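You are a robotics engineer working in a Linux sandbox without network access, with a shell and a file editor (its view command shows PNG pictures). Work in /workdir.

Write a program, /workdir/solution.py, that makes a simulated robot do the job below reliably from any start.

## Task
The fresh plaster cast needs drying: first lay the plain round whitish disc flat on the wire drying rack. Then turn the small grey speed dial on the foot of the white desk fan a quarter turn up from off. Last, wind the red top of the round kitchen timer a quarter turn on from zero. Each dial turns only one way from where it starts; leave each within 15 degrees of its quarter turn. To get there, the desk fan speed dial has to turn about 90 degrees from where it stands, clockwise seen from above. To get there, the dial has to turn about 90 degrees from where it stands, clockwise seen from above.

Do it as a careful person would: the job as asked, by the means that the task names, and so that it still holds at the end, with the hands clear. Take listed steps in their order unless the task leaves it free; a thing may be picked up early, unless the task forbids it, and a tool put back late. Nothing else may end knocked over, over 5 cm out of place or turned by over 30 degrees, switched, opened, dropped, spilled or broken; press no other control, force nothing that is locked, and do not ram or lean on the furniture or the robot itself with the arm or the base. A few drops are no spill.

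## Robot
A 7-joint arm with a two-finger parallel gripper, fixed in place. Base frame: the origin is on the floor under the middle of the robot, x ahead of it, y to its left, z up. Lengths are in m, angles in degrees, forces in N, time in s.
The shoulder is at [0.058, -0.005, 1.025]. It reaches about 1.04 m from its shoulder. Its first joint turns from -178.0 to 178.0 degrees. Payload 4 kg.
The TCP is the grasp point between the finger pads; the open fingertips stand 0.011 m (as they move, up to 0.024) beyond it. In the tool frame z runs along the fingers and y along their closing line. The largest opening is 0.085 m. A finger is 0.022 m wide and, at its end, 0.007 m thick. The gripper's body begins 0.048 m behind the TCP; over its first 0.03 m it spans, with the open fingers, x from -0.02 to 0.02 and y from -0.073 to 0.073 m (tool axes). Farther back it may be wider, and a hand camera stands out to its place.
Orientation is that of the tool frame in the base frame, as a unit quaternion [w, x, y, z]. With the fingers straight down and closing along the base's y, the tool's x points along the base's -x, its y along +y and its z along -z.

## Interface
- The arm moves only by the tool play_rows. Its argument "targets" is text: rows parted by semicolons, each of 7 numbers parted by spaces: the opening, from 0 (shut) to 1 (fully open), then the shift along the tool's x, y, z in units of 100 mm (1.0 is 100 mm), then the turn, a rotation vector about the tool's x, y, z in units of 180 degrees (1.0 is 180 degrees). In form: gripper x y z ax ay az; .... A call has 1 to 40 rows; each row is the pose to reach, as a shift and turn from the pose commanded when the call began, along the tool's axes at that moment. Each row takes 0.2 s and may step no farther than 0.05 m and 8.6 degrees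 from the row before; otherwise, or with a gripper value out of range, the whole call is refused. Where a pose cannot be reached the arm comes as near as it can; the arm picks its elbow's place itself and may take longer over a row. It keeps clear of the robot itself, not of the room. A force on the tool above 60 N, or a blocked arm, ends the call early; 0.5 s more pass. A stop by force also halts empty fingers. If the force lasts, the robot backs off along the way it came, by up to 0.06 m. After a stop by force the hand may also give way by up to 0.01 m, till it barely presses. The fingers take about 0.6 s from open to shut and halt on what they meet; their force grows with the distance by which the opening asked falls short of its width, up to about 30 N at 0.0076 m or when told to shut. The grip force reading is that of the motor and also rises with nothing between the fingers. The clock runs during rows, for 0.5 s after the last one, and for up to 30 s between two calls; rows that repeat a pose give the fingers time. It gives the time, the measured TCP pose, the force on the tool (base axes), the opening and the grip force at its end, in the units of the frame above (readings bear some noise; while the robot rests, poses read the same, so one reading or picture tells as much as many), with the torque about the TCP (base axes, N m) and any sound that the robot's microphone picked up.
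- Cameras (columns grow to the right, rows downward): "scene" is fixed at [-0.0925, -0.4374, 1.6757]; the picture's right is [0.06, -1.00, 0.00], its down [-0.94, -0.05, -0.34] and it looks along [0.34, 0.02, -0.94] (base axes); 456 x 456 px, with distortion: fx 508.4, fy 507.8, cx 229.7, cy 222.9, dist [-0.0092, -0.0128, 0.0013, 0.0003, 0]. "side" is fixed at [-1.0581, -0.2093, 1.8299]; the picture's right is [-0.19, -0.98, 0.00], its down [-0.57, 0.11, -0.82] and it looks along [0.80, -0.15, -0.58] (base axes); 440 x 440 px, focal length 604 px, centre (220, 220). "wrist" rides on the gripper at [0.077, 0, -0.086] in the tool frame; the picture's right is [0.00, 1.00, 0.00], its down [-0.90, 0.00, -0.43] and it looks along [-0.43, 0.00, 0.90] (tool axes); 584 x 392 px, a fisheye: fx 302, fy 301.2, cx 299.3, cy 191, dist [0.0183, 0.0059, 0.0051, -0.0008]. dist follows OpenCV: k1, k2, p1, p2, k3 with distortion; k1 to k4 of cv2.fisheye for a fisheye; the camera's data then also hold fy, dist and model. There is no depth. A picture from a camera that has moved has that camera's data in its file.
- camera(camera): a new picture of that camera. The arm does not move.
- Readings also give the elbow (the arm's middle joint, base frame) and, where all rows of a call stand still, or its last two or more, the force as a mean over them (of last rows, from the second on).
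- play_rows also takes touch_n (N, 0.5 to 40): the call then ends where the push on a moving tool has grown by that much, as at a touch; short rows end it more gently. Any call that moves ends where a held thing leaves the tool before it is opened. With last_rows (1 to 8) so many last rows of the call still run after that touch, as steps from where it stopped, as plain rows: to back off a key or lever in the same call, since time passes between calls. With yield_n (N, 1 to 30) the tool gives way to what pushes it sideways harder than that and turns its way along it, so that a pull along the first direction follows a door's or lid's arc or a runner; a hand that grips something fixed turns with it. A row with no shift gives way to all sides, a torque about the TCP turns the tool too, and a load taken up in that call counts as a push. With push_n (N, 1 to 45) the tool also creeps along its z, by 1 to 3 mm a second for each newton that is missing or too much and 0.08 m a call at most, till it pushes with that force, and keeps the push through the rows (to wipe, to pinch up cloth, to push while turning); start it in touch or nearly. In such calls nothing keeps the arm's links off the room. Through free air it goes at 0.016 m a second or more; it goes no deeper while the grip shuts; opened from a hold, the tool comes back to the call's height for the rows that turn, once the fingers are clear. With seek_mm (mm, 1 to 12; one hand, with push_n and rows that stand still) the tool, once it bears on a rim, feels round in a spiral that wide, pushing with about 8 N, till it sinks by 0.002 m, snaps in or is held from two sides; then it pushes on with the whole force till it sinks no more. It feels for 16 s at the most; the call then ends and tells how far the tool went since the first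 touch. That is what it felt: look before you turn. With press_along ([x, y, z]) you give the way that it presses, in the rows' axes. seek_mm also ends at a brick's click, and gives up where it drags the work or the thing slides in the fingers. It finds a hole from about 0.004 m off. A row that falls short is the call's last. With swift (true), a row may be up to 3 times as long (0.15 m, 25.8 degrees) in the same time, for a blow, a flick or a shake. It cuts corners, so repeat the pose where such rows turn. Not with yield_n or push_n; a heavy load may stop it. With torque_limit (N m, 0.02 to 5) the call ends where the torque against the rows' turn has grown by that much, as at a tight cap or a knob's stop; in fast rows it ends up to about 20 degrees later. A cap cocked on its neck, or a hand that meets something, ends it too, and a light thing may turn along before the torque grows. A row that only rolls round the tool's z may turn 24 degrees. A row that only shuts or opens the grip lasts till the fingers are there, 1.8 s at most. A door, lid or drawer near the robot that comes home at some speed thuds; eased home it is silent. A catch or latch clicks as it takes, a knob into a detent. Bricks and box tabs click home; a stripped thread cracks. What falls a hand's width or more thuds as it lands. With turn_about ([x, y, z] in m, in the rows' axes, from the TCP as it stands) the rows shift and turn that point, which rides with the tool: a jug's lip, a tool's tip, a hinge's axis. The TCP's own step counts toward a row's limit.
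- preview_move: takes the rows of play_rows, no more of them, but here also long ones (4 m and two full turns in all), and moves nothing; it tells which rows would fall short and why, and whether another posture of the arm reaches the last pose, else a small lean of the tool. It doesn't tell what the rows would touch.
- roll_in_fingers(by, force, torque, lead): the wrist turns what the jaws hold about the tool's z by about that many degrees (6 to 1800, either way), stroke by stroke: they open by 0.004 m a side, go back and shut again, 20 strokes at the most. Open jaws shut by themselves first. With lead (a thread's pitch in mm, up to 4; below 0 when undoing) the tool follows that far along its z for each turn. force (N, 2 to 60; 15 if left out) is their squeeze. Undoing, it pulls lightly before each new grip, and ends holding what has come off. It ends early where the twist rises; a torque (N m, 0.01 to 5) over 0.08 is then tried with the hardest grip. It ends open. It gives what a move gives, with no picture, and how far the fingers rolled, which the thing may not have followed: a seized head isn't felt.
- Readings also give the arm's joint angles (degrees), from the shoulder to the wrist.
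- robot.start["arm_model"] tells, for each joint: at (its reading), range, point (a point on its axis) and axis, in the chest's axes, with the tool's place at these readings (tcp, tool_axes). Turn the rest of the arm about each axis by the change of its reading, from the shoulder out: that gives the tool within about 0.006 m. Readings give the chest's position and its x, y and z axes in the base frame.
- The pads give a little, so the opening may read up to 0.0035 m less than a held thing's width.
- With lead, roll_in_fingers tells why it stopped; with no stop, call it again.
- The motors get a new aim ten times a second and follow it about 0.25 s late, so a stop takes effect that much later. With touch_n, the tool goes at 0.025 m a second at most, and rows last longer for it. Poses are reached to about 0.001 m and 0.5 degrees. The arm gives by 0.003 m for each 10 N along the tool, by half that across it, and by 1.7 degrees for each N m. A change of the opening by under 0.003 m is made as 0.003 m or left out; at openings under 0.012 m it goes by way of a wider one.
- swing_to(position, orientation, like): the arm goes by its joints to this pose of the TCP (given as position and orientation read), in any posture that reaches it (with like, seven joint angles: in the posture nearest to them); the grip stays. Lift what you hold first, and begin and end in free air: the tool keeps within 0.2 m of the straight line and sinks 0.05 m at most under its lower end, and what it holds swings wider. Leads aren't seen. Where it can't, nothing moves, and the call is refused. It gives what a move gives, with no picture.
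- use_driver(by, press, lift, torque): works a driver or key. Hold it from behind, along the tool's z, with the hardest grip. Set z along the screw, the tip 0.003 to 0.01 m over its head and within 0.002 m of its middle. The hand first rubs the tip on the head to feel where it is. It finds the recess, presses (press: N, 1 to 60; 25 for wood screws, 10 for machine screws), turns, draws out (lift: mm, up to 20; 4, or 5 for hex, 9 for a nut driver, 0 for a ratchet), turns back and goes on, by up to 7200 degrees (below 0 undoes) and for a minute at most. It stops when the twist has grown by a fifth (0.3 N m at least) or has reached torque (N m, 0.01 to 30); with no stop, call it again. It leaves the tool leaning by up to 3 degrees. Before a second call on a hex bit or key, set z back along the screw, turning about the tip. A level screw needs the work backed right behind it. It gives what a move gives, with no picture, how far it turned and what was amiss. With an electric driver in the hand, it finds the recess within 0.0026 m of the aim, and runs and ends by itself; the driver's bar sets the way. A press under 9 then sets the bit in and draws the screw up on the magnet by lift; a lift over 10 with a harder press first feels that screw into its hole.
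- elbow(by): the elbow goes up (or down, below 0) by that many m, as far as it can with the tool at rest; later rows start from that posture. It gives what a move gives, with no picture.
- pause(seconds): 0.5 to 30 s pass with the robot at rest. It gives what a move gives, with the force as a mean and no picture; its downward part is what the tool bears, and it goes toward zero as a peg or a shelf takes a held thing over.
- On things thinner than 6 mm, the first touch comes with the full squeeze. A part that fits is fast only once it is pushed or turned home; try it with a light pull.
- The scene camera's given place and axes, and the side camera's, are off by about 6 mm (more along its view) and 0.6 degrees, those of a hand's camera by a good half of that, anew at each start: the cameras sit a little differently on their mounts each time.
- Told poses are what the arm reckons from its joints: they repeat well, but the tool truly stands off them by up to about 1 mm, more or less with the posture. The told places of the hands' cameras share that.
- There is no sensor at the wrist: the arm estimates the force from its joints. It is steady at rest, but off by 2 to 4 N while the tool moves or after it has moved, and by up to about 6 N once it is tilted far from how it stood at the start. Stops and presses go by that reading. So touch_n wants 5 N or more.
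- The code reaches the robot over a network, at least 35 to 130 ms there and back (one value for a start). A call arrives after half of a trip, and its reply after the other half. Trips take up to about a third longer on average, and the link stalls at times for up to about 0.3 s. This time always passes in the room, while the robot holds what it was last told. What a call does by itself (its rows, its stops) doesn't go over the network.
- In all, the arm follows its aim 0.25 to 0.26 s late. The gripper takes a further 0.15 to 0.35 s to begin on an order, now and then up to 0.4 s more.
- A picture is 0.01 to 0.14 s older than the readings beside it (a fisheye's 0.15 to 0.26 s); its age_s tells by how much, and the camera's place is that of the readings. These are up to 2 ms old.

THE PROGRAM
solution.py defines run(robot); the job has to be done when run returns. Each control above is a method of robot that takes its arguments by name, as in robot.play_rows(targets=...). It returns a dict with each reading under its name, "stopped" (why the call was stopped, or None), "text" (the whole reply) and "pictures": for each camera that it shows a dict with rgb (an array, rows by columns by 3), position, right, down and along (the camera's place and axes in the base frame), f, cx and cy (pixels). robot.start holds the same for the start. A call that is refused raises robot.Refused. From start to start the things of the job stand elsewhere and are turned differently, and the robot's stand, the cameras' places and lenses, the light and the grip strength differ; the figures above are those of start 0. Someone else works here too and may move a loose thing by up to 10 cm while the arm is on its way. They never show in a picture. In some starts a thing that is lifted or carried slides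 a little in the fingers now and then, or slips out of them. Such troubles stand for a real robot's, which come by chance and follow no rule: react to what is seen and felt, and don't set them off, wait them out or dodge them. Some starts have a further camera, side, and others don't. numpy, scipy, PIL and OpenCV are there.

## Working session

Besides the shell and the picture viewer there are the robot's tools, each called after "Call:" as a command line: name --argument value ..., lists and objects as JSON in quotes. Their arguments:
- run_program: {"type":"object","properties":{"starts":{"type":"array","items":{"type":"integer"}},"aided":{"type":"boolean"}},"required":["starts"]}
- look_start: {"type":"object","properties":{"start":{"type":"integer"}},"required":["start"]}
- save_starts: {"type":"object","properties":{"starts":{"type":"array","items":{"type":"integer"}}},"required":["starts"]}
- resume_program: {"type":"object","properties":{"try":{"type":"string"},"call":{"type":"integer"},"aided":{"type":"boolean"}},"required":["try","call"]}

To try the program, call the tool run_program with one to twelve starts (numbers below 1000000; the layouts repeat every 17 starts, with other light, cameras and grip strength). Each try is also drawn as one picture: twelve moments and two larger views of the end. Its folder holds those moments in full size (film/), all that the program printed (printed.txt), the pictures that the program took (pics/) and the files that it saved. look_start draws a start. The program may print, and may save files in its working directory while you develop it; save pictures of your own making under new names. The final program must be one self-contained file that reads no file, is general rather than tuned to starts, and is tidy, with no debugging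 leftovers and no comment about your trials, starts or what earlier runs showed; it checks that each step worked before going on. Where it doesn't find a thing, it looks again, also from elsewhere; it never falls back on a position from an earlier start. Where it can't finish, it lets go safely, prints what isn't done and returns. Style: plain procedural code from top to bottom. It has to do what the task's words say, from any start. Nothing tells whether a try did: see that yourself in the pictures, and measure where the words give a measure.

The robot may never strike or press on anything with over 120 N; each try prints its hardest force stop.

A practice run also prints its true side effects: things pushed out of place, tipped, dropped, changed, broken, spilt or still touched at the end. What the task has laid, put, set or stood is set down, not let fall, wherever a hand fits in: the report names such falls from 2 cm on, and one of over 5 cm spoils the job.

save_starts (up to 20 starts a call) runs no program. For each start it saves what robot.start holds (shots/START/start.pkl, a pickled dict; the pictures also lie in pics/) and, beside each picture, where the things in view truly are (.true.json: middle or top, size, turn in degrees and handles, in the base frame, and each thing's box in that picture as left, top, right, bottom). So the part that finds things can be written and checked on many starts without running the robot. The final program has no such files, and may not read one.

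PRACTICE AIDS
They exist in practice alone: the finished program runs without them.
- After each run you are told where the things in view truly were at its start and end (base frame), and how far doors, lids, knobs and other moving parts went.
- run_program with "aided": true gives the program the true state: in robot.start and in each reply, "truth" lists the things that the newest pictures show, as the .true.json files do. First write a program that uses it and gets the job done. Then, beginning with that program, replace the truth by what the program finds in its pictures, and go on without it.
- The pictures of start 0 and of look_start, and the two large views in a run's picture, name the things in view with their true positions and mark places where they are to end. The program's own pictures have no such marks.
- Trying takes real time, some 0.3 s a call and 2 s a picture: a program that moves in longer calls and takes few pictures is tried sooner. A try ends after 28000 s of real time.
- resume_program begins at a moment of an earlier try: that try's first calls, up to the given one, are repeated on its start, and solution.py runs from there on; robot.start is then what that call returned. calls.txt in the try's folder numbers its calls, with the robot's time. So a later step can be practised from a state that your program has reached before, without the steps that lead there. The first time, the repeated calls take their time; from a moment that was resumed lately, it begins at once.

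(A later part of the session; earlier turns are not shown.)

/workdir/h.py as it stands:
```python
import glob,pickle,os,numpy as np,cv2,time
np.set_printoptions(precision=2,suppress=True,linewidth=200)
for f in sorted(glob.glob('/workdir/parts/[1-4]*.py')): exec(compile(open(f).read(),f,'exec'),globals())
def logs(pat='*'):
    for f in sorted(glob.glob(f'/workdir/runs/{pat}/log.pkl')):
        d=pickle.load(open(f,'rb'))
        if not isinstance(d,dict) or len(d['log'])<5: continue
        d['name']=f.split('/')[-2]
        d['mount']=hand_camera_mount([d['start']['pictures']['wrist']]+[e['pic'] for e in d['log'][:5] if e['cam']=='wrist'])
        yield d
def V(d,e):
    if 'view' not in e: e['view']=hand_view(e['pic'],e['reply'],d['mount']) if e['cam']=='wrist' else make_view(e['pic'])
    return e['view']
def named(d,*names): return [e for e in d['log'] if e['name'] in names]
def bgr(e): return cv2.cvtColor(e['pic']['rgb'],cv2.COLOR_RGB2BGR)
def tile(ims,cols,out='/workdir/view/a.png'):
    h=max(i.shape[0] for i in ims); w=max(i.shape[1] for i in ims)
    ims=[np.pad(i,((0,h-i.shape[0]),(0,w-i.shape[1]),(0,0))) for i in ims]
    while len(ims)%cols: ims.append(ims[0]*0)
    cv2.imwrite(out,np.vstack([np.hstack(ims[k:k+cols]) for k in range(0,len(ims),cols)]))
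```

```bash
cd /workdir && cat s_m4.py; echo ------; cat s_m5.py; echo ------; cat t_lid3.py; echo -----; cat t_ghost.py
```

```text
import pickle,sys,numpy as np,cv2
from h import *
d=next(logs(sys.argv[1]))
ims=[]
for n,mid,tops in d['maps'][:4]:
    im=cv2.applyColorMap(np.uint8(np.clip(np.float32(tops)/0.13,0,1)*255),cv2.COLORMAP_JET)
    im=cv2.resize(im,None,fx=1.6,fy=1.6,interpolation=cv2.INTER_NEAREST)
    for nm,t in d['log'][-1]['known'].items():
        if nm in('alginate jar','plaster jar','drying rack','fresh round cast','kitchen timer','desk fan'):
            t=next(e['known'][nm] for e in d['log'] if nm in e['known'])
            c=((np.array(t['centre'][:2])-mid[:2])-MAP_OFFSETS[0])/MAP_STEP*1.6
            cv2.circle(im,(int(c[1]),int(c[0])),int(t['size'][0]/2/MAP_STEP*1.6),(255,255,255),1); cv2.putText(im,nm.split()[-1],(int(c[1])-12,int(c[0])),0,.35,(255,255,255),1)
    cv2.putText(im,str(n),(5,18),0,.6,(255,255,255),2)
    ims.append(im)
tile(ims,4,'/workdir/view/a.png')
ims=[]
for e in d['log'][3:9]:
    v=V(d,e); im=bgr(e).copy()
    for key,c in(('coloured',(0,255,0)),('dark',(255,0,255)),('seen',(255,255,0))):
        cs,_=cv2.findContours(np.uint8(v[key]),cv2.RETR_LIST,cv2.CHAIN_APPROX_NONE); cv2.drawContours(im,cs,-1,c,1)
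    ims.append(cv2.resize(im,None,fx=.8,fy=.8,interpolation=cv2.INTER_AREA))
tile(ims,3,'/workdir/view/b.png')
a,b=cv2.imread('/workdir/view/a.png'),cv2.imread('/workdir/view/b.png'); w=max(a.shape[1],b.shape[1])
cv2.imwrite('/workdir/view/a.png',np.vstack([np.pad(x,((0,0),(0,w-x.shape[1]),(0,0))) for x in(a,b)]))
------
import sys,h
from h import *
if os.environ.get('V'): exec(open(os.environ['V']).read(),h.__dict__)
ims=[]
for run in sys.argv[1:]:
    d=next(logs(run)); K={}
    for e in d['log']:
        for k,t in e['known'].items(): K.setdefault(k,t)
    mid=d['maps'][0][1]; job={'map_middle':mid,'counts':0,'faces':False,'views':[]}
    for m in range(5):
        if m>=len(d['maps']): ims.append(ims[-1]*0); continue
        n=d['maps'][m][0]; h.map_clutter(job,[V(d,e) for e in d['log'][n-3:n]]); tops=(job['clutter']==0).sum(-1)*MAP_STEP
        im=cv2.applyColorMap(np.uint8(np.clip(np.float32(tops)/0.13,0,1)*255),cv2.COLORMAP_JET); k=1.3
        im=cv2.resize(im,None,fx=k,fy=k,interpolation=cv2.INTER_NEAREST)
        for nm,t in K.items():
            if nm in('alginate jar','plaster jar','drying rack','fresh round cast','kitchen timer','desk fan','stick pot','kitchen scale','vibrating table'):
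                c=((np.array(t['centre'][:2])-mid[:2])-MAP_OFFSETS[0])/MAP_STEP*k
                cv2.circle(im,(int(c[1]),int(c[0])),int(t['size'][0]/2/MAP_STEP*k),(255,255,255),1); cv2.putText(im,nm.split()[-1],(int(c[1])-12,int(c[0])),0,.33,(255,255,255),1)
        cv2.putText(im,f'{run[9:]} {n}',(5,18),0,.5,(255,255,255),1); ims.append(im)
tile(ims,5)
------
import sys
from h import *
ims=[]
for run in sys.argv[1:]:
    d=next(logs(run)); n=d['maps'][0][0]
    for e in d['log'][n-3:n]:
        v=V(d,e); im=bgr(e).copy()
        for key,c in(('coloured',(0,255,0)),('red',(255,0,255)),('seen',(255,255,0))):
            cs,_=cv2.findContours(np.uint8(v[key]),cv2.RETR_LIST,cv2.CHAIN_APPROX_NONE); cv2.drawContours(im,cs,-1,c,2 if key!='seen' else 1)
        cv2.putText(im,run,(5,380),0,.7,(0,255,255),2)
        ims.append(cv2.resize(im,None,fx=.8,fy=.8,interpolation=cv2.INTER_AREA))
tile(ims,3)
-----
import sys,h
from h import *
import multiprocessing as mp
BOX={'vib':(0.007,-0.35,.085,.075,.096),'sq':(-.188,-.175,.035,.035,.03),'rd':(-.198,-.285,.037,.037,.03),'scale':(-.373,-.235,.085,.11,.018),'alg':(-.343,.08,.048,.048,.108),'pl':(-.458,.08,.048,.048,.108),'pot':(-.455,-.05,.04,.045,.13)}
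def one(f):
    d=next(logs(f)); K={}
    for e in d['log']:
        for k,t in e['known'].items(): K.setdefault(k,t)
    knob=np.array(K['desk fan speed dial']['centre']); knob[2]=BENCH_Z; yaw=K['desk fan']['yaw']; mid=d['maps'][0][1]
    W=np.dstack(np.meshgrid(MAP_OFFSETS,MAP_OFFSETS,[0],indexing='ij'))+mid; P=(W-knob)@turned(yaw)
    def box(b,m): return (abs(P[...,0]-b[0])<b[2]+m)&(abs(P[...,1]-b[1])<b[3]+m)
    true=np.max([box(b,.02)*b[4] for b in BOX.values()],0)
    job={'map_middle':mid,'counts':0,'faces':False,'fan':knob,'fan_yaw':yaw,'rack':None,'cast':None,'timer':None,'views':[]}; gs=[]; cov=[]
    for n,_,_ in d['maps'][:6]:
        es=d['log'][n-3:n]; h.map_clutter(job,[V(d,e) for e in es]); tops=(job['clutter']==0).sum(-1)*MAP_STEP; k=es[-1]['known']
        job['rack'],job['rack_yaw']=np.r_[K['drying rack']['centre'][:2],BENCH_Z],yaw
        near=np.any([np.linalg.norm(W[...,:2]-k.get(nm,K[nm])['centre'][:2],axis=-1)<r for nm,r in(('drying rack',.17),('fresh round cast',.13),('dial',.13),('desk fan speed dial',.12))],0)
        gs.append(int((near&(tops>true+.035)).sum()*.16))
        cov.append(''.join(str(min(9,int(10*(tops[box(BOX[q],-.012)]>BOX[q][4]-.012).mean()))) for q in('vib','sq','rd','alg','pl')))
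    return d['name'],gs,cov
if __name__=='__main__':
    if len(sys.argv)>1: exec(open(sys.argv[1]).read(),h.__dict__)
    fs=[f.split('/')[-2] for f in sorted(glob.glob('/workdir/runs/0[12]*/log.pkl')) if int(f.split('/')[-2][:3])>=16]
    cv2.setNumThreads(1)
    with mp.Pool(2) as p: R=p.map(one,fs)
    pickle.dump(R,open('/tmp/ghost_%s.pkl'%(sys.argv[1] if len(sys.argv)>1 else 'base'),'wb'))
    print([(n[1:3]+n[9:],g) for n,g,c in R if max(g)>=15])
    print('ghost total',sum(sum(g) for _,g,_ in R),'coverage at map 2',np.mean([[int(x) for x in c[1]] for _,_,c in R],0),'all',np.mean([[int(x) for x in q] for _,_,c in R for q in c[1:]],0))
    print('low at map2',[(n[1:3]+n[9:],c[1]) for n,g,c in R if int(c[1][1])<6 or int(c[1][3])<6])
```

```bash
cd /workdir && cat parts/1_head.py parts/2a_views.py parts/2b_round.py parts/2c_things.py
```

```text
"""Lay the plaster cast on the drying rack, turn the fan's dial, wind the timer.

Lengths are in m and angles in degrees. A pose is [x, y, z, heading, lean]:
heading is the way the hand camera faces, lean tips the fingers toward it, and
the fingers always close along a level line.
"""
import cv2
import numpy as np
from scipy import ndimage
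from scipy.optimize import least_squares
from scipy.spatial.transform import Rotation

# Sizes of the things.
BENCH_Z = 0.74
CAST_R, CAST_H = 0.035, 0.016
RACK_HALF, RACK_H, RACK_PITCH = np.array([0.069, 0.09]), 0.031, 0.015
KNOB_R, KNOB_H, KNOB_TOP = 0.014, 0.044, 0.0486
FOOT_R, FOOT_H, FOOT_BEHIND = 0.105, 0.027, 0.062
HUB_H, CAGE_R = 0.266, 0.131
TIMER_R, TIMER_H, TIMER_GRIP = 0.031, 0.062, 0.046
CARRY_H = RACK_H + CAST_H / 2 + 0.015
TIMER_RATE = 360.0 / 3600.0

# Round things. "outlines": (radius, height) pairs, over the cast's middle or else over the bench; "image": where the
# thing stands out; "inside": where it may be; "step": the rise at a clear edge; "falling": how much a fall counts.
CAST = {"outlines": [[(0.035, -0.008), (0.035, 0.0065)], [(0.0342, 0.0072)]],
        "image": "light", "inside": "smooth", "step": 0.04, "falling": 0.8, "clear": 0.31}
KNOB = {"outlines": [[(0.009, 0.0375), (0.0136, 0.04), (0.0138, 0.045), (0.0126, 0.047)]],
        "image": "ungrey", "inside": "plain", "step": 0.1, "falling": 0.0, "clear": 0.22}
FOOT = {"outlines": [[(0.1, 0.0), (0.1043, 0.0104), (0.097, 0.019), (0.0903, 0.0256)]],
        "image": "light", "inside": "plain", "step": 0.04, "falling": 1.0, "clear": 0.28}
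TIMER = {"outlines": [[(0.0301, 0.049), (0.0289, 0.0546), (0.0276, 0.0571), (0.015, 0.06)]],
         "image": "unred", "inside": "red", "step": 0.25, "falling": 0.0, "clear": 0.25}
RACK_CLEAR = 0.33
FLAT_SPREAD = np.array([0.004, 0.004, 0.0, 0.0, 0.0])

MAX_OPENING = 0.085
CAMERA_PLACE = np.array([0.077, 0.0, -0.086])
CAMERA_AXES = np.array([[0, 1, 0], [-0.9026, 0, -0.4305], [-0.4305, 0, 0.9026]]).T
MAP_STEP = 0.004
MAP_OFFSETS = np.arange(-0.44, 0.44, MAP_STEP)
MAP_HEIGHTS = np.arange(0.0, 0.125, MAP_STEP)
LEVEL_NEIGHBOURS = np.pad(np.ones((1, 3, 3)), ((1, 1), (0, 0), (0, 0)))
UP = np.array([0.0, 0.0, 1.0])


class GiveUp(Exception):
    """A step can't be finished."""


# ---------------------------------------------------------------- geometry

def wrap(angle):
    return (angle + 180.0) % 360.0 - 180.0


def level(angle):
    """Level unit vectors at these angles."""
    a = np.radians(angle)
    return np.stack([np.cos(a), np.sin(a), 0 * a], -1)


def bearing(vector):
    return np.degrees(np.arctan2(vector[..., 1], vector[..., 0]))


def turned(angle):
    """The frame that is turned about the vertical by this angle."""
    return np.stack([level(angle), level(angle + 90.0), UP], -1)


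def hand_axes(heading, lean):
    ahead, a = level(heading), np.radians(lean)[..., None]
    return np.stack([-np.cos(a) * ahead - np.sin(a) * UP, level(heading + 90.0),
                     np.sin(a) * ahead - np.cos(a) * UP], -1)


def tip_reach(opening):
    """How far the fingertips stand beyond the TCP at this opening."""
    return np.sqrt(0.0572 ** 2 - (opening / 2 - 0.0059) ** 2) - 0.0329


def grid(*ranges):
    return np.stack(np.meshgrid(*ranges, indexing="ij"), -1).reshape(-1, len(ranges))


def shifted(pose, by):
    pose = np.array(pose, float)
    pose[..., :3] += by
    return pose


def backed_off(pose, distance):
    return shifted(pose, -distance * hand_axes(pose[..., 3], pose[..., 4])[..., 2])


# ---------------------------------------------------------------- pictures

def project(view, points):
    x, y, z = np.moveaxis((points - view["position"]) @ view["axes"], -1, 0)
    k = view["dist"]
    if view["fisheye"]:
        r = np.hypot(x, y) + 1e-12
        t = np.arctan2(r, z)
        scale = t * (1 + t * t * (k[0] + t * t * (k[1] + t * t * (k[2] + t * t * k[3])))) / r
        x, y = x * scale, y * scale
    else:
        x, y = x / np.maximum(z, 1e-3), y / np.maximum(z, 1e-3)
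        r = np.minimum(x * x + y * y, 1.0)
        scale = 1 + r * (k[0] + r * (k[1] + r * k[4]))
        x, y = (x * scale + 2 * k[2] * x * y + k[3] * (r + 2 * x * x),
                y * scale + 2 * k[3] * x * y + k[2] * (r + 2 * y * y))
    return np.stack([x, y], -1) * view["focal"] + view["centre"]


def sample(image, pixels):
    """The image's values at these pixels, and zero beyond its borders."""
    flat = np.float32(pixels).reshape(-1, 2)
    rows = np.pad(flat, ((0, -len(flat) % 1024), (0, 0))).reshape(-1, 1024, 2)
    values = cv2.remap(image, rows, None, cv2.INTER_LINEAR).reshape(-1, *image.shape[2:])
    return values[:len(flat)].reshape(pixels.shape[:-1] + image.shape[2:])


def blur(image, width):
    return cv2.GaussianBlur(image, (0, 0), width)


def make_view(picture):
    """A picture with its lens, and with its colours as logarithms against the white of the bench."""
    rgb = np.float32(picture["rgb"])
    grey = rgb.mean(2)
    low, high = np.percentile(grey, [75, 92])
    colour = np.log(blur(rgb, 0.7) + 12) - np.log(np.median(rgb[(grey >= low) & (grey <= high)], 0) + 12)
    red, green, blue = np.moveaxis(colour, -1, 0)
    light, warm, rosy = colour.mean(2), red - blue, (red + blue) / 2 - green
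    coloured, dark = (warm < -0.19) | (warm > 0.3) | (rosy > 0.1), light < -0.75
    plain = ~coloured & (light > -1.0)
    reddish, deep_red = (ndimage.binary_fill_holes(red - green > least) for least in (0.5, 0.7))
    disc = cv2.getStructuringElement(cv2.MORPH_ELLIPSE, (11, 11))
    lines = blur(cv2.morphologyEx(light, cv2.MORPH_CLOSE, disc) - cv2.morphologyEx(light, cv2.MORPH_OPEN, disc), 6.0)
    lines = np.maximum(lines - np.percentile(lines, 20), 0)
    seen = np.zeros(grey.shape, np.float32)
    seen[4:-4, 4:-4] = 1
    return {"position": np.array(picture["position"], float),
            "axes": np.array([picture["right"], picture["down"], picture["along"]], float).T,
            "focal": np.array([picture["f"], picture.get("fy", picture["f"])]),
            "centre": np.array([picture["cx"], picture["cy"]]),
            "dist": picture.get("dist", [0.0] * 5), "fisheye": picture.get("model") == "fisheye",
            "light": light, "ungrey": light + 3 * blur(warm, 0.7), "unred": np.maximum(green, blue) - red,
            "seen": seen, "plain": np.float32(plain), "smooth": np.float32(plain * np.exp(-(lines / 0.04) ** 2)),
            "red": np.float32(reddish), "blue": np.float32((warm < -0.14) & ~dark), "dark": np.float32(dark & ~reddish),
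            "coloured": np.float32(ndimage.binary_fill_holes(coloured) & ~ndimage.binary_dilation(deep_red, None, 4))}


def image_normals(view, points, tangents, outward):
    """Pixels of points on an edge, and the edge's normals there on its outward side."""
    pixels = project(view, points)
    normals = (project(view, points + 1e-4 * tangents) - pixels)[..., ::-1] * [1, -1]
    side = np.sign(((project(view, points + 1e-4 * outward) - pixels) * normals).sum(-1))
    return pixels, normals * (side / (np.linalg.norm(normals, axis=-1) + 1e-12))[..., None]


def nearest_edges(image, pixels, normals, reach, falling=0.0):
    """The strongest rise of the image near each pixel along its normal, and its size. Falls count in part."""
    steps = np.arange(-reach - 1, reach + 1.01, 0.25)
    profile = sample(image, pixels[:, None] + steps[:, None] * normals[:, None])
    rise, steps = profile[:, 8:] - profile[:, :-8], steps[4:-4]
    rise = np.maximum(rise, -falling * rise)
    best = (rise * np.exp(-0.5 * (steps / reach) ** 2)).argmax(1)
    size = rise[np.arange(len(rise)), best]
    weights = np.clip(rise - 0.5 * size[:, None], 0, None) * (np.abs(steps - steps[best, None]) <= 1.5)
    return pixels + normals * (weights @ steps / (weights.sum(1) + 1e-9))[:, None], size


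def finger_edges():
    """Points on the edges of the open fingers, their tangents and their brighter sides, in the tool frame."""
    edges = [((-10.78, 42.8, 7), (-10.78, 42.8, -23), (0, -1, 0), 16),
             ((7, 42.8, 12.05), (-7, 42.8, 12.05), (0, -1, 0), 10),
             ((11.17, 44.27, 8), (11.17, 44.27, -22), (0, 1, 0), 14),
             ((11.17, 49.45, -2), (11.17, 49.45, -22), (0, -1, 0), 10),
             ((11.17, 43.5, 8.72), (11.17, 48, 8.72), (0, 0, 1), 6),
             ((11.17, 45.3, -25.56), (11.17, 48.5, -25.56), (0, 0, 1), 4)]
    half = np.array([(point / 1000, np.subtract(b, a) / 30, bright)
                     for a, b, bright, count in edges for point in np.linspace(a, b, count)])
    return np.concatenate([half, half * [1, -1, 1]]).transpose(1, 0, 2)


def hand_camera_mount(pictures):
    """Where the hand camera truly sits on the tool, from how it sees the open fingers."""
    view = make_view(dict(pictures[0], rgb=np.max([picture["rgb"] for picture in pictures], 0)))
    points, tangents, bright = finger_edges()

    def mounted(change):
        return dict(view, position=CAMERA_PLACE + CAMERA_AXES @ change[:3] / 1000,
                    axes=CAMERA_AXES @ Rotation.from_rotvec(np.radians(change[3:])).as_matrix())

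    def misses(change):
        across = ((project(mounted(change), points) - edges) * normals).sum(1)
        return np.r_[across * np.clip(size / 0.08, 0, 1) / 0.3, change / [2, 2, 4.5, 0.3, 0.3, 0.3]]

    _, normals = image_normals(mounted(np.zeros(6)), points, tangents, bright)
    shifts = grid(np.arange(-7, 7.1), np.arange(-7, 7.1), np.arange(-15, 15.1, 1.5))
    pixels = project(mounted(np.zeros(6)), points - (shifts @ CAMERA_AXES.T)[:, None] / 1000)
    soft = blur(view["light"], 1.0)
    rise = sample(soft, pixels + 1.5 * normals) - sample(soft, pixels - 1.5 * normals)
    change = np.r_[shifts[np.clip(rise, -0.3, 0.4).mean(1).argmax()], 0, 0, 0]
    for reach in (4, 2.5, 2):
        pixels, normals = image_normals(mounted(change), points, tangents, bright)
        edges, size = nearest_edges(np.exp(view["light"]), pixels, normals, reach)
        change = least_squares(misses, change, loss="soft_l1").x
    return mounted(change)["position"], mounted(change)["axes"]


def hand_view(picture, reply, mount):
    """A view of the hand camera, placed by the tool's reading, with the fingers marked as unseen."""
    view = dict(make_view(picture), position=mount[0], axes=mount[1])
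    side, tip = reply["gripper_width"] / 2, tip_reach(reply["gripper_width"])
    for s in (-1, 1):
        finger = grid([-0.012, 0.012], [s * (side - 0.001), s * (side + 0.008)], [tip - 0.04, tip + 0.001])
        knuckle = grid([-0.014, 0.014], [s * (side - 0.004), s * (side + 0.027)], [tip - 0.05, tip - 0.037])
        palm = grid([-0.02, 0.02], [0.0, s * 0.07], [-0.09, -0.058])
        for block in (finger, np.vstack([knuckle, palm[np.abs(palm[:, 1]) > 0]]), palm):
            cv2.fillConvexPoly(view["seen"], cv2.convexHull(np.int32(project(view, block).round())), 0)
    position, axes = tool_pose(reply)
    return dict(view, position=position + axes @ mount[0], axes=axes @ mount[1],
                seen=cv2.erode(view["seen"], np.ones((5, 5))))


# ---------------------------------------------------------------- round things

def axis_of(state):
    """A round thing's state is its place, then the level part of its axis."""
    lean = state[..., 3:]
    return np.concatenate([lean, np.sqrt(np.maximum(1 - (lean ** 2).sum(-1, keepdims=True), 0.01))], -1)


def upright(places, z):
    places = np.asarray(places)[..., :2]
    return np.concatenate([places, np.broadcast_to([z, 0.0, 0.0], places.shape[:-1] + (3,))], -1)


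def silhouette(view, thing, states, count):
    """Pixels along a round thing's edges, and the outward normals there, for rows of states."""
    place, axis, around = states[..., None, :3], axis_of(states)[..., None, :], level(np.arange(count) * 360 / count)
    radial = around - (around * axis).sum(-1, keepdims=True) / (1 + axis[..., 2:]) * (axis + UP)
    out, over = (((view["position"] - place) * way).sum(-1, keepdims=True) for way in (radial, axis))
    rings = []
    for radii, heights in map(np.transpose, thing["outlines"]):
        corner = np.arctan2(radii - out, over - heights).argmax(-1)[..., None]
        rings.append(project(view, place + radii[corner] * radial + heights[corner] * axis))
    normals = np.concatenate([np.roll(ring, 1, -2) - np.roll(ring, -1, -2) for ring in rings], -2)[..., ::-1] * [1, -1]
    return np.concatenate(rings, -2), normals / (np.linalg.norm(normals, axis=-1, keepdims=True) + 1e-9)


def edge_scores(views, thing, states, slack):
    """For rows of states, how much of the thing's silhouette lies within about this distance of an edge."""
    total, count = np.zeros(len(states)), np.zeros(len(states))
    for view in views:
        width = max(0.8, slack * view["focal"][0] / np.linalg.norm(states[:, :3].mean(0) - view["position"]))
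        down, right = np.gradient(2.5 * width * blur(view[thing["image"]], width))
        slopes = np.dstack([right, down, view["seen"]]).astype(np.float32)
        for k in range(0, len(states), 4000):
            pixels, normals = silhouette(view, thing, states[k:k + 4000], 24)
            dx, dy, seen = np.moveaxis(sample(slopes, pixels), -1, 0)
            across, along = dx * normals[..., 0] + dy * normals[..., 1], dy * normals[..., 0] - dx * normals[..., 1]
            rise = np.maximum(np.maximum(across, -thing["falling"] * across) - 1.5 * np.abs(along), 0)
            inside = sample(view[thing["inside"]], (pixels + pixels.mean(1, keepdims=True)) / 2)
            total[k:k + 4000] += (seen * inside * rise / (rise + thing["step"])).mean(1)
            count[k:k + 4000] += seen.mean(1)
    return total / np.maximum(count + 0.1, 0.45 * len(views))


def settle(views, thing, state, spread):
    """The state, changed by about its spread at most, whose silhouette lies on the nearest edges."""
    def gaps(state):
        return np.concatenate([((silhouette(view, thing, state, 60)[0] - edges) * normals).sum(1)
                               for view, edges, normals, _ in found])

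    def misses(change):
        return np.r_[0.4 * weights * np.arcsinh(gaps(prior + spread * change) / 0.6), change]

    prior, change = state, np.zeros(5)
    for reach in (2.5, 1.5, 1.5):
        found = []
        for view in views:
            pixels, normals = silhouette(view, thing, state, 60)
            edges, size = nearest_edges(view[thing["image"]], pixels, normals, reach, thing["falling"])
            inside = sample(view[thing["inside"]], (pixels + pixels.mean(0)) / 2)
            seen = sample(view["seen"], pixels) > 0.99
            found.append((view, edges, normals, seen * inside * np.clip(size / thing["step"], 0, 1)))
        weights = np.concatenate([entry[3] for entry in found])
        change = least_squares(misses, change, max_nfev=10).x
        state = prior + spread * change
    return state


def best_apart(states, scores, count):
    """The best states, no two of them in the same small cell."""
    states = states[np.argsort(-scores)[:200 * count]]
    _, first = np.unique((states / [0.012, 0.012, 1, 0.4, 0.4]).round(), axis=0, return_index=True)
    return states[np.sort(first)[:count]]


def find_round(views, thing, states, spread):
    """Of the states, which lie about spread apart, the best one after refining, and its score."""
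    noise = np.random.default_rng(0).standard_normal((150 if spread[3] > 0 else 40, 5))
    for slack, count, scale in ((0.0025, 24, 0.6), (0.0015, 8, 0.3)):
        states = best_apart(states, edge_scores(views, thing, states, slack), count)
        states = (states[:, None] + scale * spread * noise).reshape(-1, 5)
    state = settle(views, thing, states[edge_scores(views, thing, states, 0.001).argmax()], spread)
    return state, edge_scores(views, thing, state[None], 0.001)[0]


def places_near(centre, reach, step):
    offsets = grid(*2 * [np.arange(-reach, reach + 1e-6, step)])
    return centre[:2] + offsets[np.linalg.norm(offsets, axis=1) <= reach]


def find_upright(views, thing, centre, reach, z):
    states = upright(places_near(centre, reach, 0.004), z)
    return find_round(views, thing, states, FLAT_SPREAD)


# ---------------------------------------------------------------- the things of the job

def aim_of(view):
    """The place on the bench in the middle of a view."""
    axis = view["axes"][:, 2]
    return view["position"] + axis * (BENCH_Z - view["position"][2]) / axis[2]


def spot_fan(view):
    """The fan in one view: a grey dial, on a round foot, under blue vanes. Its place, its turn and a score."""
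    knobs = upright(places_near(aim_of(view), 0.6, 0.004), BENCH_Z)
    knobs = knobs[sample(view["plain"] * view["seen"], project(view, knobs[:, :3] + KNOB_H * UP)) > 0.5]
    if len(knobs) < 100:
        return None, None, 0.0
    knobs = best_apart(knobs, edge_scores([view], KNOB, knobs, 0.002), 80)
    index, yaws = grid(np.arange(len(knobs)), np.arange(-180.0, 180.0, 3.0)).T
    places, back = knobs[index.astype(int), :3], level(yaws)
    scores = np.repeat(edge_scores([view], KNOB, knobs, 0.002), 120)
    scores += edge_scores([view], FOOT, upright(places + FOOT_BEHIND * back, BENCH_Z), 0.002)
    ring = level(np.arange(0.0, 360.0, 10.0))
    ring = ring[:, :1] * level(yaws + 90.0)[:, None] + ring[:, 1:2] * UP
    hubs = (places + 0.015 * back + HUB_H * UP)[:, None]
    vanes, beyond = (sample(view["blue"], project(view, hubs + radius * ring)).mean(1) for radius in (0.08, 0.135))
    scores += np.clip(vanes - beyond, 0, 0.25)
    scores *= np.abs(wrap(yaws - bearing(places - view["position"]))) < 110
    best = scores.argmax()
    return places[best], yaws[best], scores[best]


def top_down(view, image, centre, z, offsets):
    """The image laid onto a level square at this height, with x down its rows."""
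    points = np.dstack(np.meshgrid(centre[0] + offsets, centre[1] + offsets, [z], indexing="ij"))
    return sample(image, project(view, points))


def wire_map(bends, direction):
    """From above, where the views show a thin line in this direction at the height of the rack's top."""
    total = cover = 0.0
    x, y, _ = level(direction + 90.0)
    for seen, xx, xy, yy in bends:
        bend = x * x * xx + 2 * x * y * xy + y * y * yy
        line = np.maximum(np.maximum(bend, -0.4 * bend) - 2 * np.abs(xx + yy - bend), 0)
        total, cover = total + seen * line / (line + 0.02), cover + seen
    return np.float32(total / np.maximum(cover, 0.5 * len(bends)))


def find_rack(views, centre, reach):
    """The rack as a framed row of thin wires: its foot, its turn and a score."""
    step, (along, across) = 0.0015, RACK_HALF
    offsets, bends = np.arange(-reach - 0.12, reach + 0.12, step), []
    for view in views:
        seen = top_down(view, view["seen"], centre, BENCH_Z + RACK_H - 0.002, offsets)
        light = blur(top_down(view, view["light"], centre, BENCH_Z + RACK_H - 0.002, offsets), 1.2)
        bends.append([seen] + [cv2.Sobel(light, -1, *order, scale=0.25) for order in ((0, 2), (1, 1), (2, 0))])
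    wires = grid(np.linspace(-along, along, 90), np.arange(-across, across + 0.001, RACK_PITCH))
    beyond = grid(np.linspace(-along, along, 90), [-across - RACK_PITCH, across + RACK_PITCH])
    ends = grid([-along, along], np.linspace(-across, across, 180))
    best = (None, 0.0, 0.0)
    for yaw in np.arange(0.0, 180.0, 1.5):
        kernels = np.zeros((2, 181, 181), np.float32)
        for kernel, points, weight in ((kernels[0], wires, 1), (kernels[0], beyond, -1), (kernels[1], ends, 1)):
            np.add.at(kernel, tuple(np.int32(90.5 + points @ turned(yaw)[:2, :2].T / step).T), weight)
        scores = sum(cv2.filter2D(wire_map(bends, yaw + turn), -1, kernel, borderType=cv2.BORDER_CONSTANT)
                     for kernel, turn in zip(kernels, (0.0, 90.0))) / (len(wires) + len(ends))
        if scores.max() > best[2]:
            place = centre[:2] + offsets[np.array(np.unravel_index(scores.argmax(), scores.shape))]
            best = (np.r_[place, BENCH_Z], yaw, scores.max())
    return best


def find_cast(views, centre, reach):
    """The cast lying flat on the bench or the rack, or propped on something: its state and a score."""
    found = [find_upright(views, CAST, centre, reach, BENCH_Z + under + CAST_H / 2) for under in (0.0, RACK_H)]
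    flat = max(found, key=lambda entry: entry[1])
    tilt, way = np.vstack([[0.0, 0.0], grid(np.radians([12, 24, 36, 48]), np.arange(0.0, 360.0, 30.0))]).T
    height = np.where(tilt > 0, CAST_R * np.sin(tilt) + CAST_H / 2 * np.cos(tilt), 0.028)
    propped = np.c_[np.zeros((len(tilt), 2)), BENCH_Z + height, np.sin(tilt)[:, None] * level(way)[:, :2]]
    near = places_near(flat[0], 0.02, 0.005) if flat[1] > CAST["clear"] else places_near(centre, 0.11, 0.005)
    states = (upright(near, 0.0)[:, None] + propped).reshape(-1, 5)
    state, score = find_round(views, CAST, states, np.array([0.004, 0.004, 0.004, 0.12, 0.12]))
    return (state, score) if score > flat[1] + 0.05 else flat


def top_faces(votes, seen):
    """The cells of each patch, at the height where the views that vote for it agree best."""
    solid = (votes == seen) & (seen >= 2)
    labels, _ = ndimage.label(votes * (seen >= 2), LEVEL_NEIGHBOURS)
    sizes = np.bincount(labels.ravel(), solid.ravel())
    agreement = (sizes / (np.bincount(labels.ravel()) + 20))[labels] * solid
    wins = np.bincount(labels.ravel(), ((agreement == agreement.max(0)) & (agreement > 0.45)).ravel())
    return solid & (wins > 0.5 * sizes)[labels]


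def map_clutter(job, views):
    """Enter the coloured and the dark things in the map of heights, as far as all views up to now bear them out."""
    images = [np.dstack([view["seen"], view["coloured"], view["dark"]]) for view in views]
    layers = np.array([[top_down(view, image, job["map_middle"], BENCH_Z + height, MAP_OFFSETS) > 0.5
                        for view, image in zip(views, images)] for height in MAP_HEIGHTS])
    counts = np.moveaxis((layers & layers[..., :1]).sum(1), -1, 0)
    job["counts"] = job["counts"] + counts
    job["faces"] = job["faces"] | np.array([top_faces(votes, counts[0]) for votes in counts[1:]])
    tops = np.zeros(counts.shape[2:])
    for faces in job["faces"] & (job["counts"][1:] > 0.8 * job["counts"][0]):
        labels, _ = ndimage.label(faces, LEVEL_NEIGHBOURS)
        for number in np.flatnonzero(np.bincount(labels[faces]) >= 20):
            cells = np.argwhere(labels == number)
            shape = cv2.fillConvexPoly(np.zeros(tops.shape), cv2.convexHull(np.int32(cells[:, :0:-1])), 1.0)
            tops = np.maximum(tops, shape * max(MAP_HEIGHTS[cells[0, 0]] + 0.01, 0.03))
    job["clutter"] = ndimage.distance_transform_edt(np.arange(0.0, 0.2, MAP_STEP) >= tops[..., None], MAP_STEP)


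def pointer_bearing(view, knob):
    """The way that the white pointer on the fan's dial points, and how clearly it shows."""
    angles = np.arange(-180.0, 180.0)
    line = knob + KNOB_TOP * UP + np.linspace(0.005, 0.011, 7)[:, None, None] * level(angles)
    left, middle, right = (sample(view["light"], project(view, line + side * level(angles + 90.0)))
                           for side in (-0.0025, 0.0, 0.0025))
    ridge = ndimage.gaussian_filter1d((middle - np.maximum(left, right)).mean(0), 3, mode="wrap")
    return angles[ridge.argmax()], ridge.max()


def timer_wall(view, timer, angles):
    """How red the timer's body is at these bearings, just under its top; zero where it can't be seen."""
    points = timer + TIMER_R * level(angles) + np.arange(0.025, 0.032, 0.001)[:, None, None] * UP
    sight = view["position"] - points
    facing = (sight * level(angles)).sum(-1) > 0.15 * np.linalg.norm(sight, axis=-1)
    return sample((1 - view["unred"]) * view["seen"], project(view, points)) * facing


def mark_bearing(view, timer):
    """The way that the red mark on the timer's body points, or None if this view doesn't show it."""
    angles = np.arange(-180.0, 180.0)
    left, middle, right = (timer_wall(view, timer, angles + side) for side in (-9.0, 0.0, 9.0))
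    ridge = ((middle - np.maximum(left, right)) * (np.minimum(left, right) > 0.7)).mean(0)
    return angles[ridge.argmax()] if ridge.max() > 0.15 else None
```

```bash
cd /workdir && cat parts/3_plan.py parts/4_move.py
```

```text
# ---------------------------------------------------------------- arm model and clearances

def arm_model(start):
    model, chest = start["arm_model"], np.array(start["chest axes"], float).T
    origin, axes = np.array(start["chest position"]), np.array(model["axis"]) @ chest.T
    return {"at": np.radians(model["at"]), "range": np.radians(model["range"]),
            "points": np.array(model["point"]) @ chest.T + origin,
            "axes": axes / np.linalg.norm(axes, axis=1, keepdims=True),
            "tcp": chest @ model["tcp"] + origin,
            "tool": Rotation.from_matrix(chest @ np.array(model["tool_axes"]).T).as_matrix()}


def forward(arm, joints):
    """TCP, tool axes, joint points and joint axes for rows of joint angles."""
    turn, shift = np.tile(np.eye(3), (len(joints), 1, 1)), np.zeros((len(joints), 3))
    points, axes = [], []
    for point, axis, change in zip(arm["points"], arm["axes"], (joints - arm["at"]).T):
        points.append(turn @ point + shift)
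        axes.append(turn @ axis)
        turn = turn @ Rotation.from_rotvec(change[:, None] * axis).as_matrix()
        shift = points[-1] - turn @ point
    return turn @ arm["tcp"] + shift, turn @ arm["tool"], np.stack(points, 1), np.stack(axes, 1)


def reach_for(arm, joints, poses, rounds):
    """Least joint motion toward the poses, which is how the arm follows rows."""
    goal = hand_axes(poses[:, 3], poses[:, 4])
    for _ in range(rounds):
        tcp, tool, points, axes = forward(arm, joints)
        error = np.c_[poses[:, :3] - tcp, 0.5 * np.cross(tool, goal, axis=1).sum(2)]
        moves = np.concatenate([np.cross(axes, tcp[:, None] - points), axes], 2)
        square = moves.transpose(0, 2, 1) @ moves + 2e-4 * np.eye(6)
        joints = joints + np.clip((moves @ np.linalg.solve(square, error[..., None]))[..., 0], -0.4, 0.4)
    return joints


def hand_balls(opening):
    """Balls (x, y, z, radius) in the tool frame that cover the pads, and those for the rest of the hand."""
    side, tip = opening / 2, tip_reach(opening)
    pads = [(x, s * (side + y), tip - z, r) for s in (-1, 1) for x in (-0.006, 0.006)
            for y, z, r in ((0.004, 0.006, 0.006), (0.008, 0.018, 0.008), (0.008, 0.032, 0.008))]
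    balls = []
    for s in (-1, 1):
        balls += [(0, s * (side + 0.02), tip - 0.054, 0.019), (0, s * (0.046 + 0.28 * side), -0.08, 0.021),
                  (0, s * 0.02, -0.07, 0.024), (0.074, s * 0.03, -0.154, 0.02)]
        balls += [(-0.053, s * 0.017, z, 0.003) for z in (-0.088, -0.122)]
        balls += [(x, s * 0.013, z, 0.003) for x, z in ((0.089, -0.082), (0.1, -0.105), (0.066, -0.093))]
    balls += [(0.083, 0, -0.099, 0.018), (-0.042, 0, -0.105, 0.014)]
    balls += [(0, 0, z, 0.042) for z in np.arange(-0.125, -0.28, -0.03)]
    return np.array(pads), np.array(balls)


def link_balls(points):
    shoulder, elbow, wrist = points[:, 1], points[:, 3], points[:, 5]
    centres = [shoulder + (elbow - shoulder) * t for t in (0.4, 0.6, 0.8, 1.0)]
    centres += [elbow + (wrist - elbow) * t for t in (0.2, 0.4, 0.6, 0.8, 1.0)]
    return np.stack(centres, 1), np.array([0.06, 0.06, 0.06, 0.075, 0.06, 0.052, 0.052, 0.058, 0.064])


def outside(*excess):
    """Signed distance from a block, given how far a point exceeds each of its bounds."""
    excess = np.stack(excess)
    return np.linalg.norm(np.maximum(excess, 0), axis=0) + np.minimum(excess.max(0), 0)


def from_round_thing(points, foot, radius, height):
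    d = points - foot
    return outside(np.hypot(d[..., 0], d[..., 1]) - radius, d[..., 2] - height)


def from_fan_head(job, points):
    """Distance from the fan's cage and motor, and from whatever the fan backs onto."""
    back, side, up = np.moveaxis((points - job["fan"]) @ turned(job["fan_yaw"]), -1, 0)
    cage = outside(np.abs(back - 0.024) - 0.01, np.hypot(side, up - HUB_H) - CAGE_R + 0.042) - 0.042
    motor = outside(np.abs(back - 0.13) - 0.06, np.abs(side) - 0.07, up - HUB_H - 0.05)
    return np.minimum(np.minimum(cage, motor), 0.22 - back)


def from_low_things(job, points, skip):
    """Distance from the bench and from the things that have been found on it."""
    foot = job["fan"] + FOOT_BEHIND * level(job["fan_yaw"])
    gaps = [np.full(points.shape[:-1], 1.0) if "bench" in skip else points[..., 2] - BENCH_Z]
    if "fan" not in skip:
        gaps += [from_round_thing(points, foot, FOOT_R, FOOT_H - 0.012),
                 from_round_thing(points, foot, FOOT_R - 0.015, FOOT_H),
                 from_round_thing(points, job["fan"], KNOB_R, KNOB_TOP)]
    if "cast" not in skip and job["cast"] is not None:
        rise = CAST_H / 2 + CAST_R * np.linalg.norm(job["cast"][3:])
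        gaps.append(from_round_thing(points, job["cast"][:3], CAST_R, rise))
    if "timer" not in skip and job["timer"] is not None:
        gaps.append(from_round_thing(points, job["timer"][:3], TIMER_R, TIMER_H))
    if "rack" not in skip and job["rack"] is not None:
        back, side, up = np.moveaxis((points - job["rack"]) @ turned(job["rack_yaw"]), -1, 0)
        gaps.append(outside(np.abs(back) - RACK_HALF[0] - 0.003, np.abs(side) - RACK_HALF[1] - 0.003, up - RACK_H))
    return np.min(gaps, 0)


def from_clutter(job, points):
    if job["clutter"] is None:
        return np.full(points.shape[:-1], 1.0)
    cells = (points - job["map_middle"] - [MAP_OFFSETS[0], MAP_OFFSETS[0], 0.0]) / MAP_STEP
    return ndimage.map_coordinates(job["clutter"], np.moveaxis(cells, -1, 0), order=1, cval=1.0) - MAP_STEP / 2


def crowding(job, joints, poses, pads, body, touch):
    """A cost that grows as the arm nears things or its joint limits, and the least gap to a known thing."""
    tcp, _, points, axes = forward(job["arm"], joints)
    links, link_radii = link_balls(points)
    balls = np.vstack([pads, body])
    hand = poses[:, None, :3] + balls[:, :3] @ hand_axes(poses[:, 3], poses[:, 4]).transpose(0, 2, 1)
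    low = np.c_[from_low_things(job, hand[:, :len(pads)], touch), from_low_things(job, hand[:, len(pads):], ())]
    arm_gap = (from_fan_head(job, links) - link_radii).min(1)
    head_gap = (from_fan_head(job, hand) - balls[:, 3]).min(1)
    low_gap = (low - balls[:, 3]).min(1)
    clutter_gap = (from_clutter(job, hand) - balls[:, 3]).min(1)
    limits = job["arm"]["range"]
    slack = np.degrees(np.minimum(joints - limits[:, 0], limits[:, 1] - joints))
    slack[:, [3, 5]] = np.minimum(slack[:, [3, 5]], np.degrees(joints[:, [3, 5]]) - 15.0)
    slack = slack.min(1) - 5000.0 * np.maximum(np.linalg.norm(tcp - poses[:, :3], axis=1) - 0.003, 0)
    cost = (6 * np.maximum(1 - arm_gap / 0.05, 0) ** 2 + 5 * np.maximum(1 - head_gap / 0.035, 0) ** 2
            + 4 * np.maximum(1 - low_gap / 0.016, 0) ** 2 + 4 * np.maximum(1 - clutter_gap / 0.02, 0) ** 2
            + 3 * np.maximum(1 - slack / 15.0, 0) ** 2 + 2 * axes[:, 3, 2] ** 2)
    return cost, np.min([arm_gap, head_gap, low_gap, clutter_gap, slack / 1000.0], 0)


def best_route(job, legs, extra, opening=None, touch=(), load=None):
    """Of many routes from the present pose, given leg by leg, the least crowded one that is free.

    The pads, and the load between them, may come up to the things named in touch.
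    """
    routes = np.stack(np.broadcast_arrays(job["pose"][None], *legs), 1)
    pads, body = hand_balls(job["reply"]["gripper_width"] if opening is None else opening)
    if load is not None:
        pads = np.vstack([pads, load])
    steps = np.diff(routes, axis=1)
    total = extra + np.linalg.norm(steps[..., :3], axis=2).sum(1) + np.abs(steps[..., 3:]).sum((1, 2)) / 200
    joints = np.tile(np.radians(job["reply"]["joint angles"]), (len(routes), 1))
    floor = min(crowding(job, joints[:1], routes[:1, 0], pads, body, touch)[1][0] - 0.001, 0.002)
    for leg in range(steps.shape[1]):
        count = int(np.ceil(np.abs(steps[:, leg] / [0.025, 0.025, 0.025, 15, 10]).max()))
        worst = np.zeros(len(routes))
        for k in range(1, count + 1):
            poses = routes[:, leg] + steps[:, leg] * k / count
            joints = reach_for(job["arm"], joints, poses, 2)
            cost, gap = crowding(job, joints, poses, pads, body, touch)
            free = gap > floor
            if not free.any():
                return None
            routes, steps, joints = routes[free], steps[free], joints[free]
            total, worst = total[free], np.maximum(worst, cost)[free]
        total = total + worst
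    return routes[total.argmin(), 1:]


def route_to(job, legs, extra, **options):
    """The best route that ends with one of these series of legs.

    It leads straight there, or over the top, or by way of a turn of the upright hand in the open before the fan.
    """
    here, first = np.broadcast_arrays(job["pose"], legs[0])
    raised, above, before, after = here.copy(), first.copy(), here.copy(), first.copy()
    raised[:, 2] = above[:, 2] = max(job["pose"][2], BENCH_Z + 0.2)
    before[:, :3] = after[:, :3] = fan_point(job, -0.2, 0.0, 0.23)
    before[:, 4] = after[:, 4] = 0.0
    ways = [np.vstack([here, raised, before]), np.vstack([first, above, after])]
    return best_route(job, ways + [np.tile(leg, (3, 1)) for leg in legs], np.tile(extra, 3), **options)


def fan_point(job, back, side, up):
    """A point given from the bench under the fan's dial, along the fan's own axes."""
    return job["fan"] + turned(job["fan_yaw"]) @ [back, side, up]


def headings_round(job, step):
    """Headings up to nearly a whole turn either way from the hand's present one."""
    return job["pose"][3] + np.arange(-330.0, 331.0, step)


# ---------------------------------------------------------------- moving

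def tool_pose(reply):
    w, x, y, z = reply["orientation"]
    return np.array(reply["position"], float), Rotation.from_quat([x, y, z, w]).as_matrix()


def take_reading(job, reply, aim=None):
    """Keep the reply, and the pose that the arm now holds: the aim if it got there, else the reading."""
    job["reply"] = reply
    position, axes = tool_pose(reply)
    arrived = aim is not None and not reply["stopped"] and np.linalg.norm(position - aim[:3]) < 0.02
    if arrived:
        job["pose"], job["axes"] = aim, hand_axes(aim[3], aim[4])
    else:
        near = job["pose"][3] if aim is None else aim[3]
        heading = near + wrap(bearing(axes[:, 1]) - 90.0 - near)
        lean = np.degrees(np.arctan2(axes[:, 2] @ level(heading), -axes[2, 2]))
        job["pose"], job["axes"] = np.r_[position, heading, lean], axes
    return arrived


def play(job, poses, **options):
    """One call through these poses; True if the last was reached."""
    shifts = (poses[:, :3] - job["pose"][:3]) @ job["axes"] * 10
    turns = Rotation.from_matrix(job["axes"].T @ hand_axes(poses[:, 3], poses[:, 4])).as_rotvec() / np.pi
    rows = np.c_[np.full(len(poses), job["opening"] / MAX_OPENING), shifts, turns]
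    targets = ";".join(" ".join(f"{value:.5f}" for value in row) for row in rows)
    return take_reading(job, job["robot"].play_rows(targets=targets, **options), poses[-1])


def move(job, goal, step=0.035, **options):
    """Go straight to the pose; True if it was reached."""
    change = goal - job["pose"]
    count = int(np.ceil(max(np.linalg.norm(change[:3]) / step, np.hypot(*change[3:]) / 7.0)))
    poses = job["pose"] + change * np.arange(1, count + 1)[:, None] / max(count, 1)
    return all(play(job, poses[k:k + 22], **options) for k in range(0, count, 22))


def follow(job, route, **options):
    return all(move(job, pose, **options) for pose in route)


def set_opening(job, opening):
    job["opening"] = opening
    play(job, job["pose"][None])
    return job["reply"]["gripper_width"]


def holds(job, width):
    return abs(job["reply"]["gripper_width"] - width) < 0.005


def holds_something(job):
    return job["opening"] == 0.0 and job["reply"]["gripper_width"] > 0.012


def press_down(job, force):
    """Lower the hand in small steps, giving way to the sides, till it bears with this force on what is under it."""
    free = np.array(job["reply"]["ft_force"])
    for _ in range(8):
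        x, y, z = job["reply"]["ft_force"] - free
        if z > force or not move(job, shifted(job["pose"], [0.00015 * x, 0.00015 * y, -0.002])):
            return


def raise_elbow(job):
    """Turns of the hand let the elbow drift aside. Bring it back up, if the wrist is higher than the fan."""
    _, _, points, axes = forward(job["arm"], np.radians([job["reply"]["joint angles"]]))
    if abs(axes[0, 3, 2]) > 0.2 and points[0, 5, 2] > BENCH_Z + HUB_H + CAGE_R + 0.045:
        take_reading(job, job["robot"].elbow(by=0.3), job["pose"])


def draw_in(job):
    """Bring the hand straight up, then in toward the robot's own column."""
    base = job["arm"]["points"][0]
    position = base + 0.28 * level(bearing(job["pose"][:3] - base))
    position[2] = job["arm"]["points"][1, 2] + 0.145
    follow(job, [np.r_[place[:2], position[2], job["pose"][3:]] for place in (job["pose"], position)])


def swing_round(job, direction, heading):
    """From the drawn-in place, swing to that direction, elbow up, with the camera facing the heading."""
    heading = direction + 180.0 + np.clip(wrap(heading - direction - 180.0), -160.0, 160.0)
    position = job["arm"]["points"][0] + 0.3 * level(direction)
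    position[2] = job["arm"]["points"][1, 2] + 0.125
    pose = np.r_[position, heading, 0.0]
    seed = np.radians([[wrap(direction), 0, 0, 90, 0, 90, wrap(heading - direction - 180.0)]])
    like = np.degrees(reach_for(job["arm"], seed, pose[None], 10)[0])
    x, y, z, w = Rotation.from_matrix(hand_axes(heading, 0.0)).as_quat()
    reply = job["robot"].swing_to(position=position.tolist(), orientation=[w, x, y, z], like=like.tolist())
    take_reading(job, reply, pose)


# ---------------------------------------------------------------- looking

def look(job):
    """A view of the hand camera at rest. The first few with open fingers also tell how the camera is mounted."""
    job["reply"] = job["robot"].pause(seconds=0.5)
    picture = job["robot"].camera(camera="wrist")["pictures"]["wrist"]
    if len(job["finger_pictures"]) < 5 and job["reply"]["gripper_width"] > MAX_OPENING - 0.001:
        job["finger_pictures"].append(picture)
        job["mount"] = hand_camera_mount(job["finger_pictures"])
    return hand_view(picture, job["reply"], job["mount"])


def look_at(job, target, distances, slants, side=None, unlike=(), drops=(0.0,)):
    """Look at a place with a free line of sight, from about this side, and not from where these views were taken.

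    By the drops, the place may lie lower in the picture, which lets the camera get beyond it.
    """
    headings, slants, distances, drops = grid(headings_round(job, 15.0), slants, distances, drops).T
    eyes = target - distances[:, None] * hand_axes(headings, slants)[..., 2]
    leans = slants - 14.0 - drops
    poses = np.c_[eyes - hand_axes(headings, leans) @ CAMERA_PLACE, headings, leans]
    sight = target + (eyes - target)[:, None] * np.linspace(0.2, 1.0, 12)[:, None]
    extra = 8 * np.maximum(1 - np.minimum(from_fan_head(job, sight), from_clutter(job, sight)).min(1) / 0.04, 0)
    extra += drops / 40
    if side is not None:
        extra += (wrap(headings + 180.0 - side) / 15) ** 2
    for view in unlike:
        extra += 8 * np.maximum(1 - np.linalg.norm(eyes - view["position"], axis=1) / (0.7 * distances), 0)
    route = route_to(job, [poses], extra)
    if route is not None:
        follow(job, route)
        raise_elbow(job)
    return look(job)


def survey(job, target):
    """Three views of a place from different sides, which also bring the map of heights up to date."""
    views = []
    for _ in range(3):
        views.append(look_at(job, np.r_[target[:2], BENCH_Z + 0.03], [0.27, 0.35], [16.0, 30.0, 44.0], unlike=views))
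    map_clutter(job, views)
    return views


def places_to_search(job, likely):
    """Where to look for a thing: where it likely is, then all about the fan's front."""
    around = ((-0.08, -0.2), (-0.25, -0.15), (-0.2, 0.1), (-0.25, -0.35))
    return ([] if likely is None else [likely]) + [fan_point(job, back, side, 0.0) for back, side in around]
```

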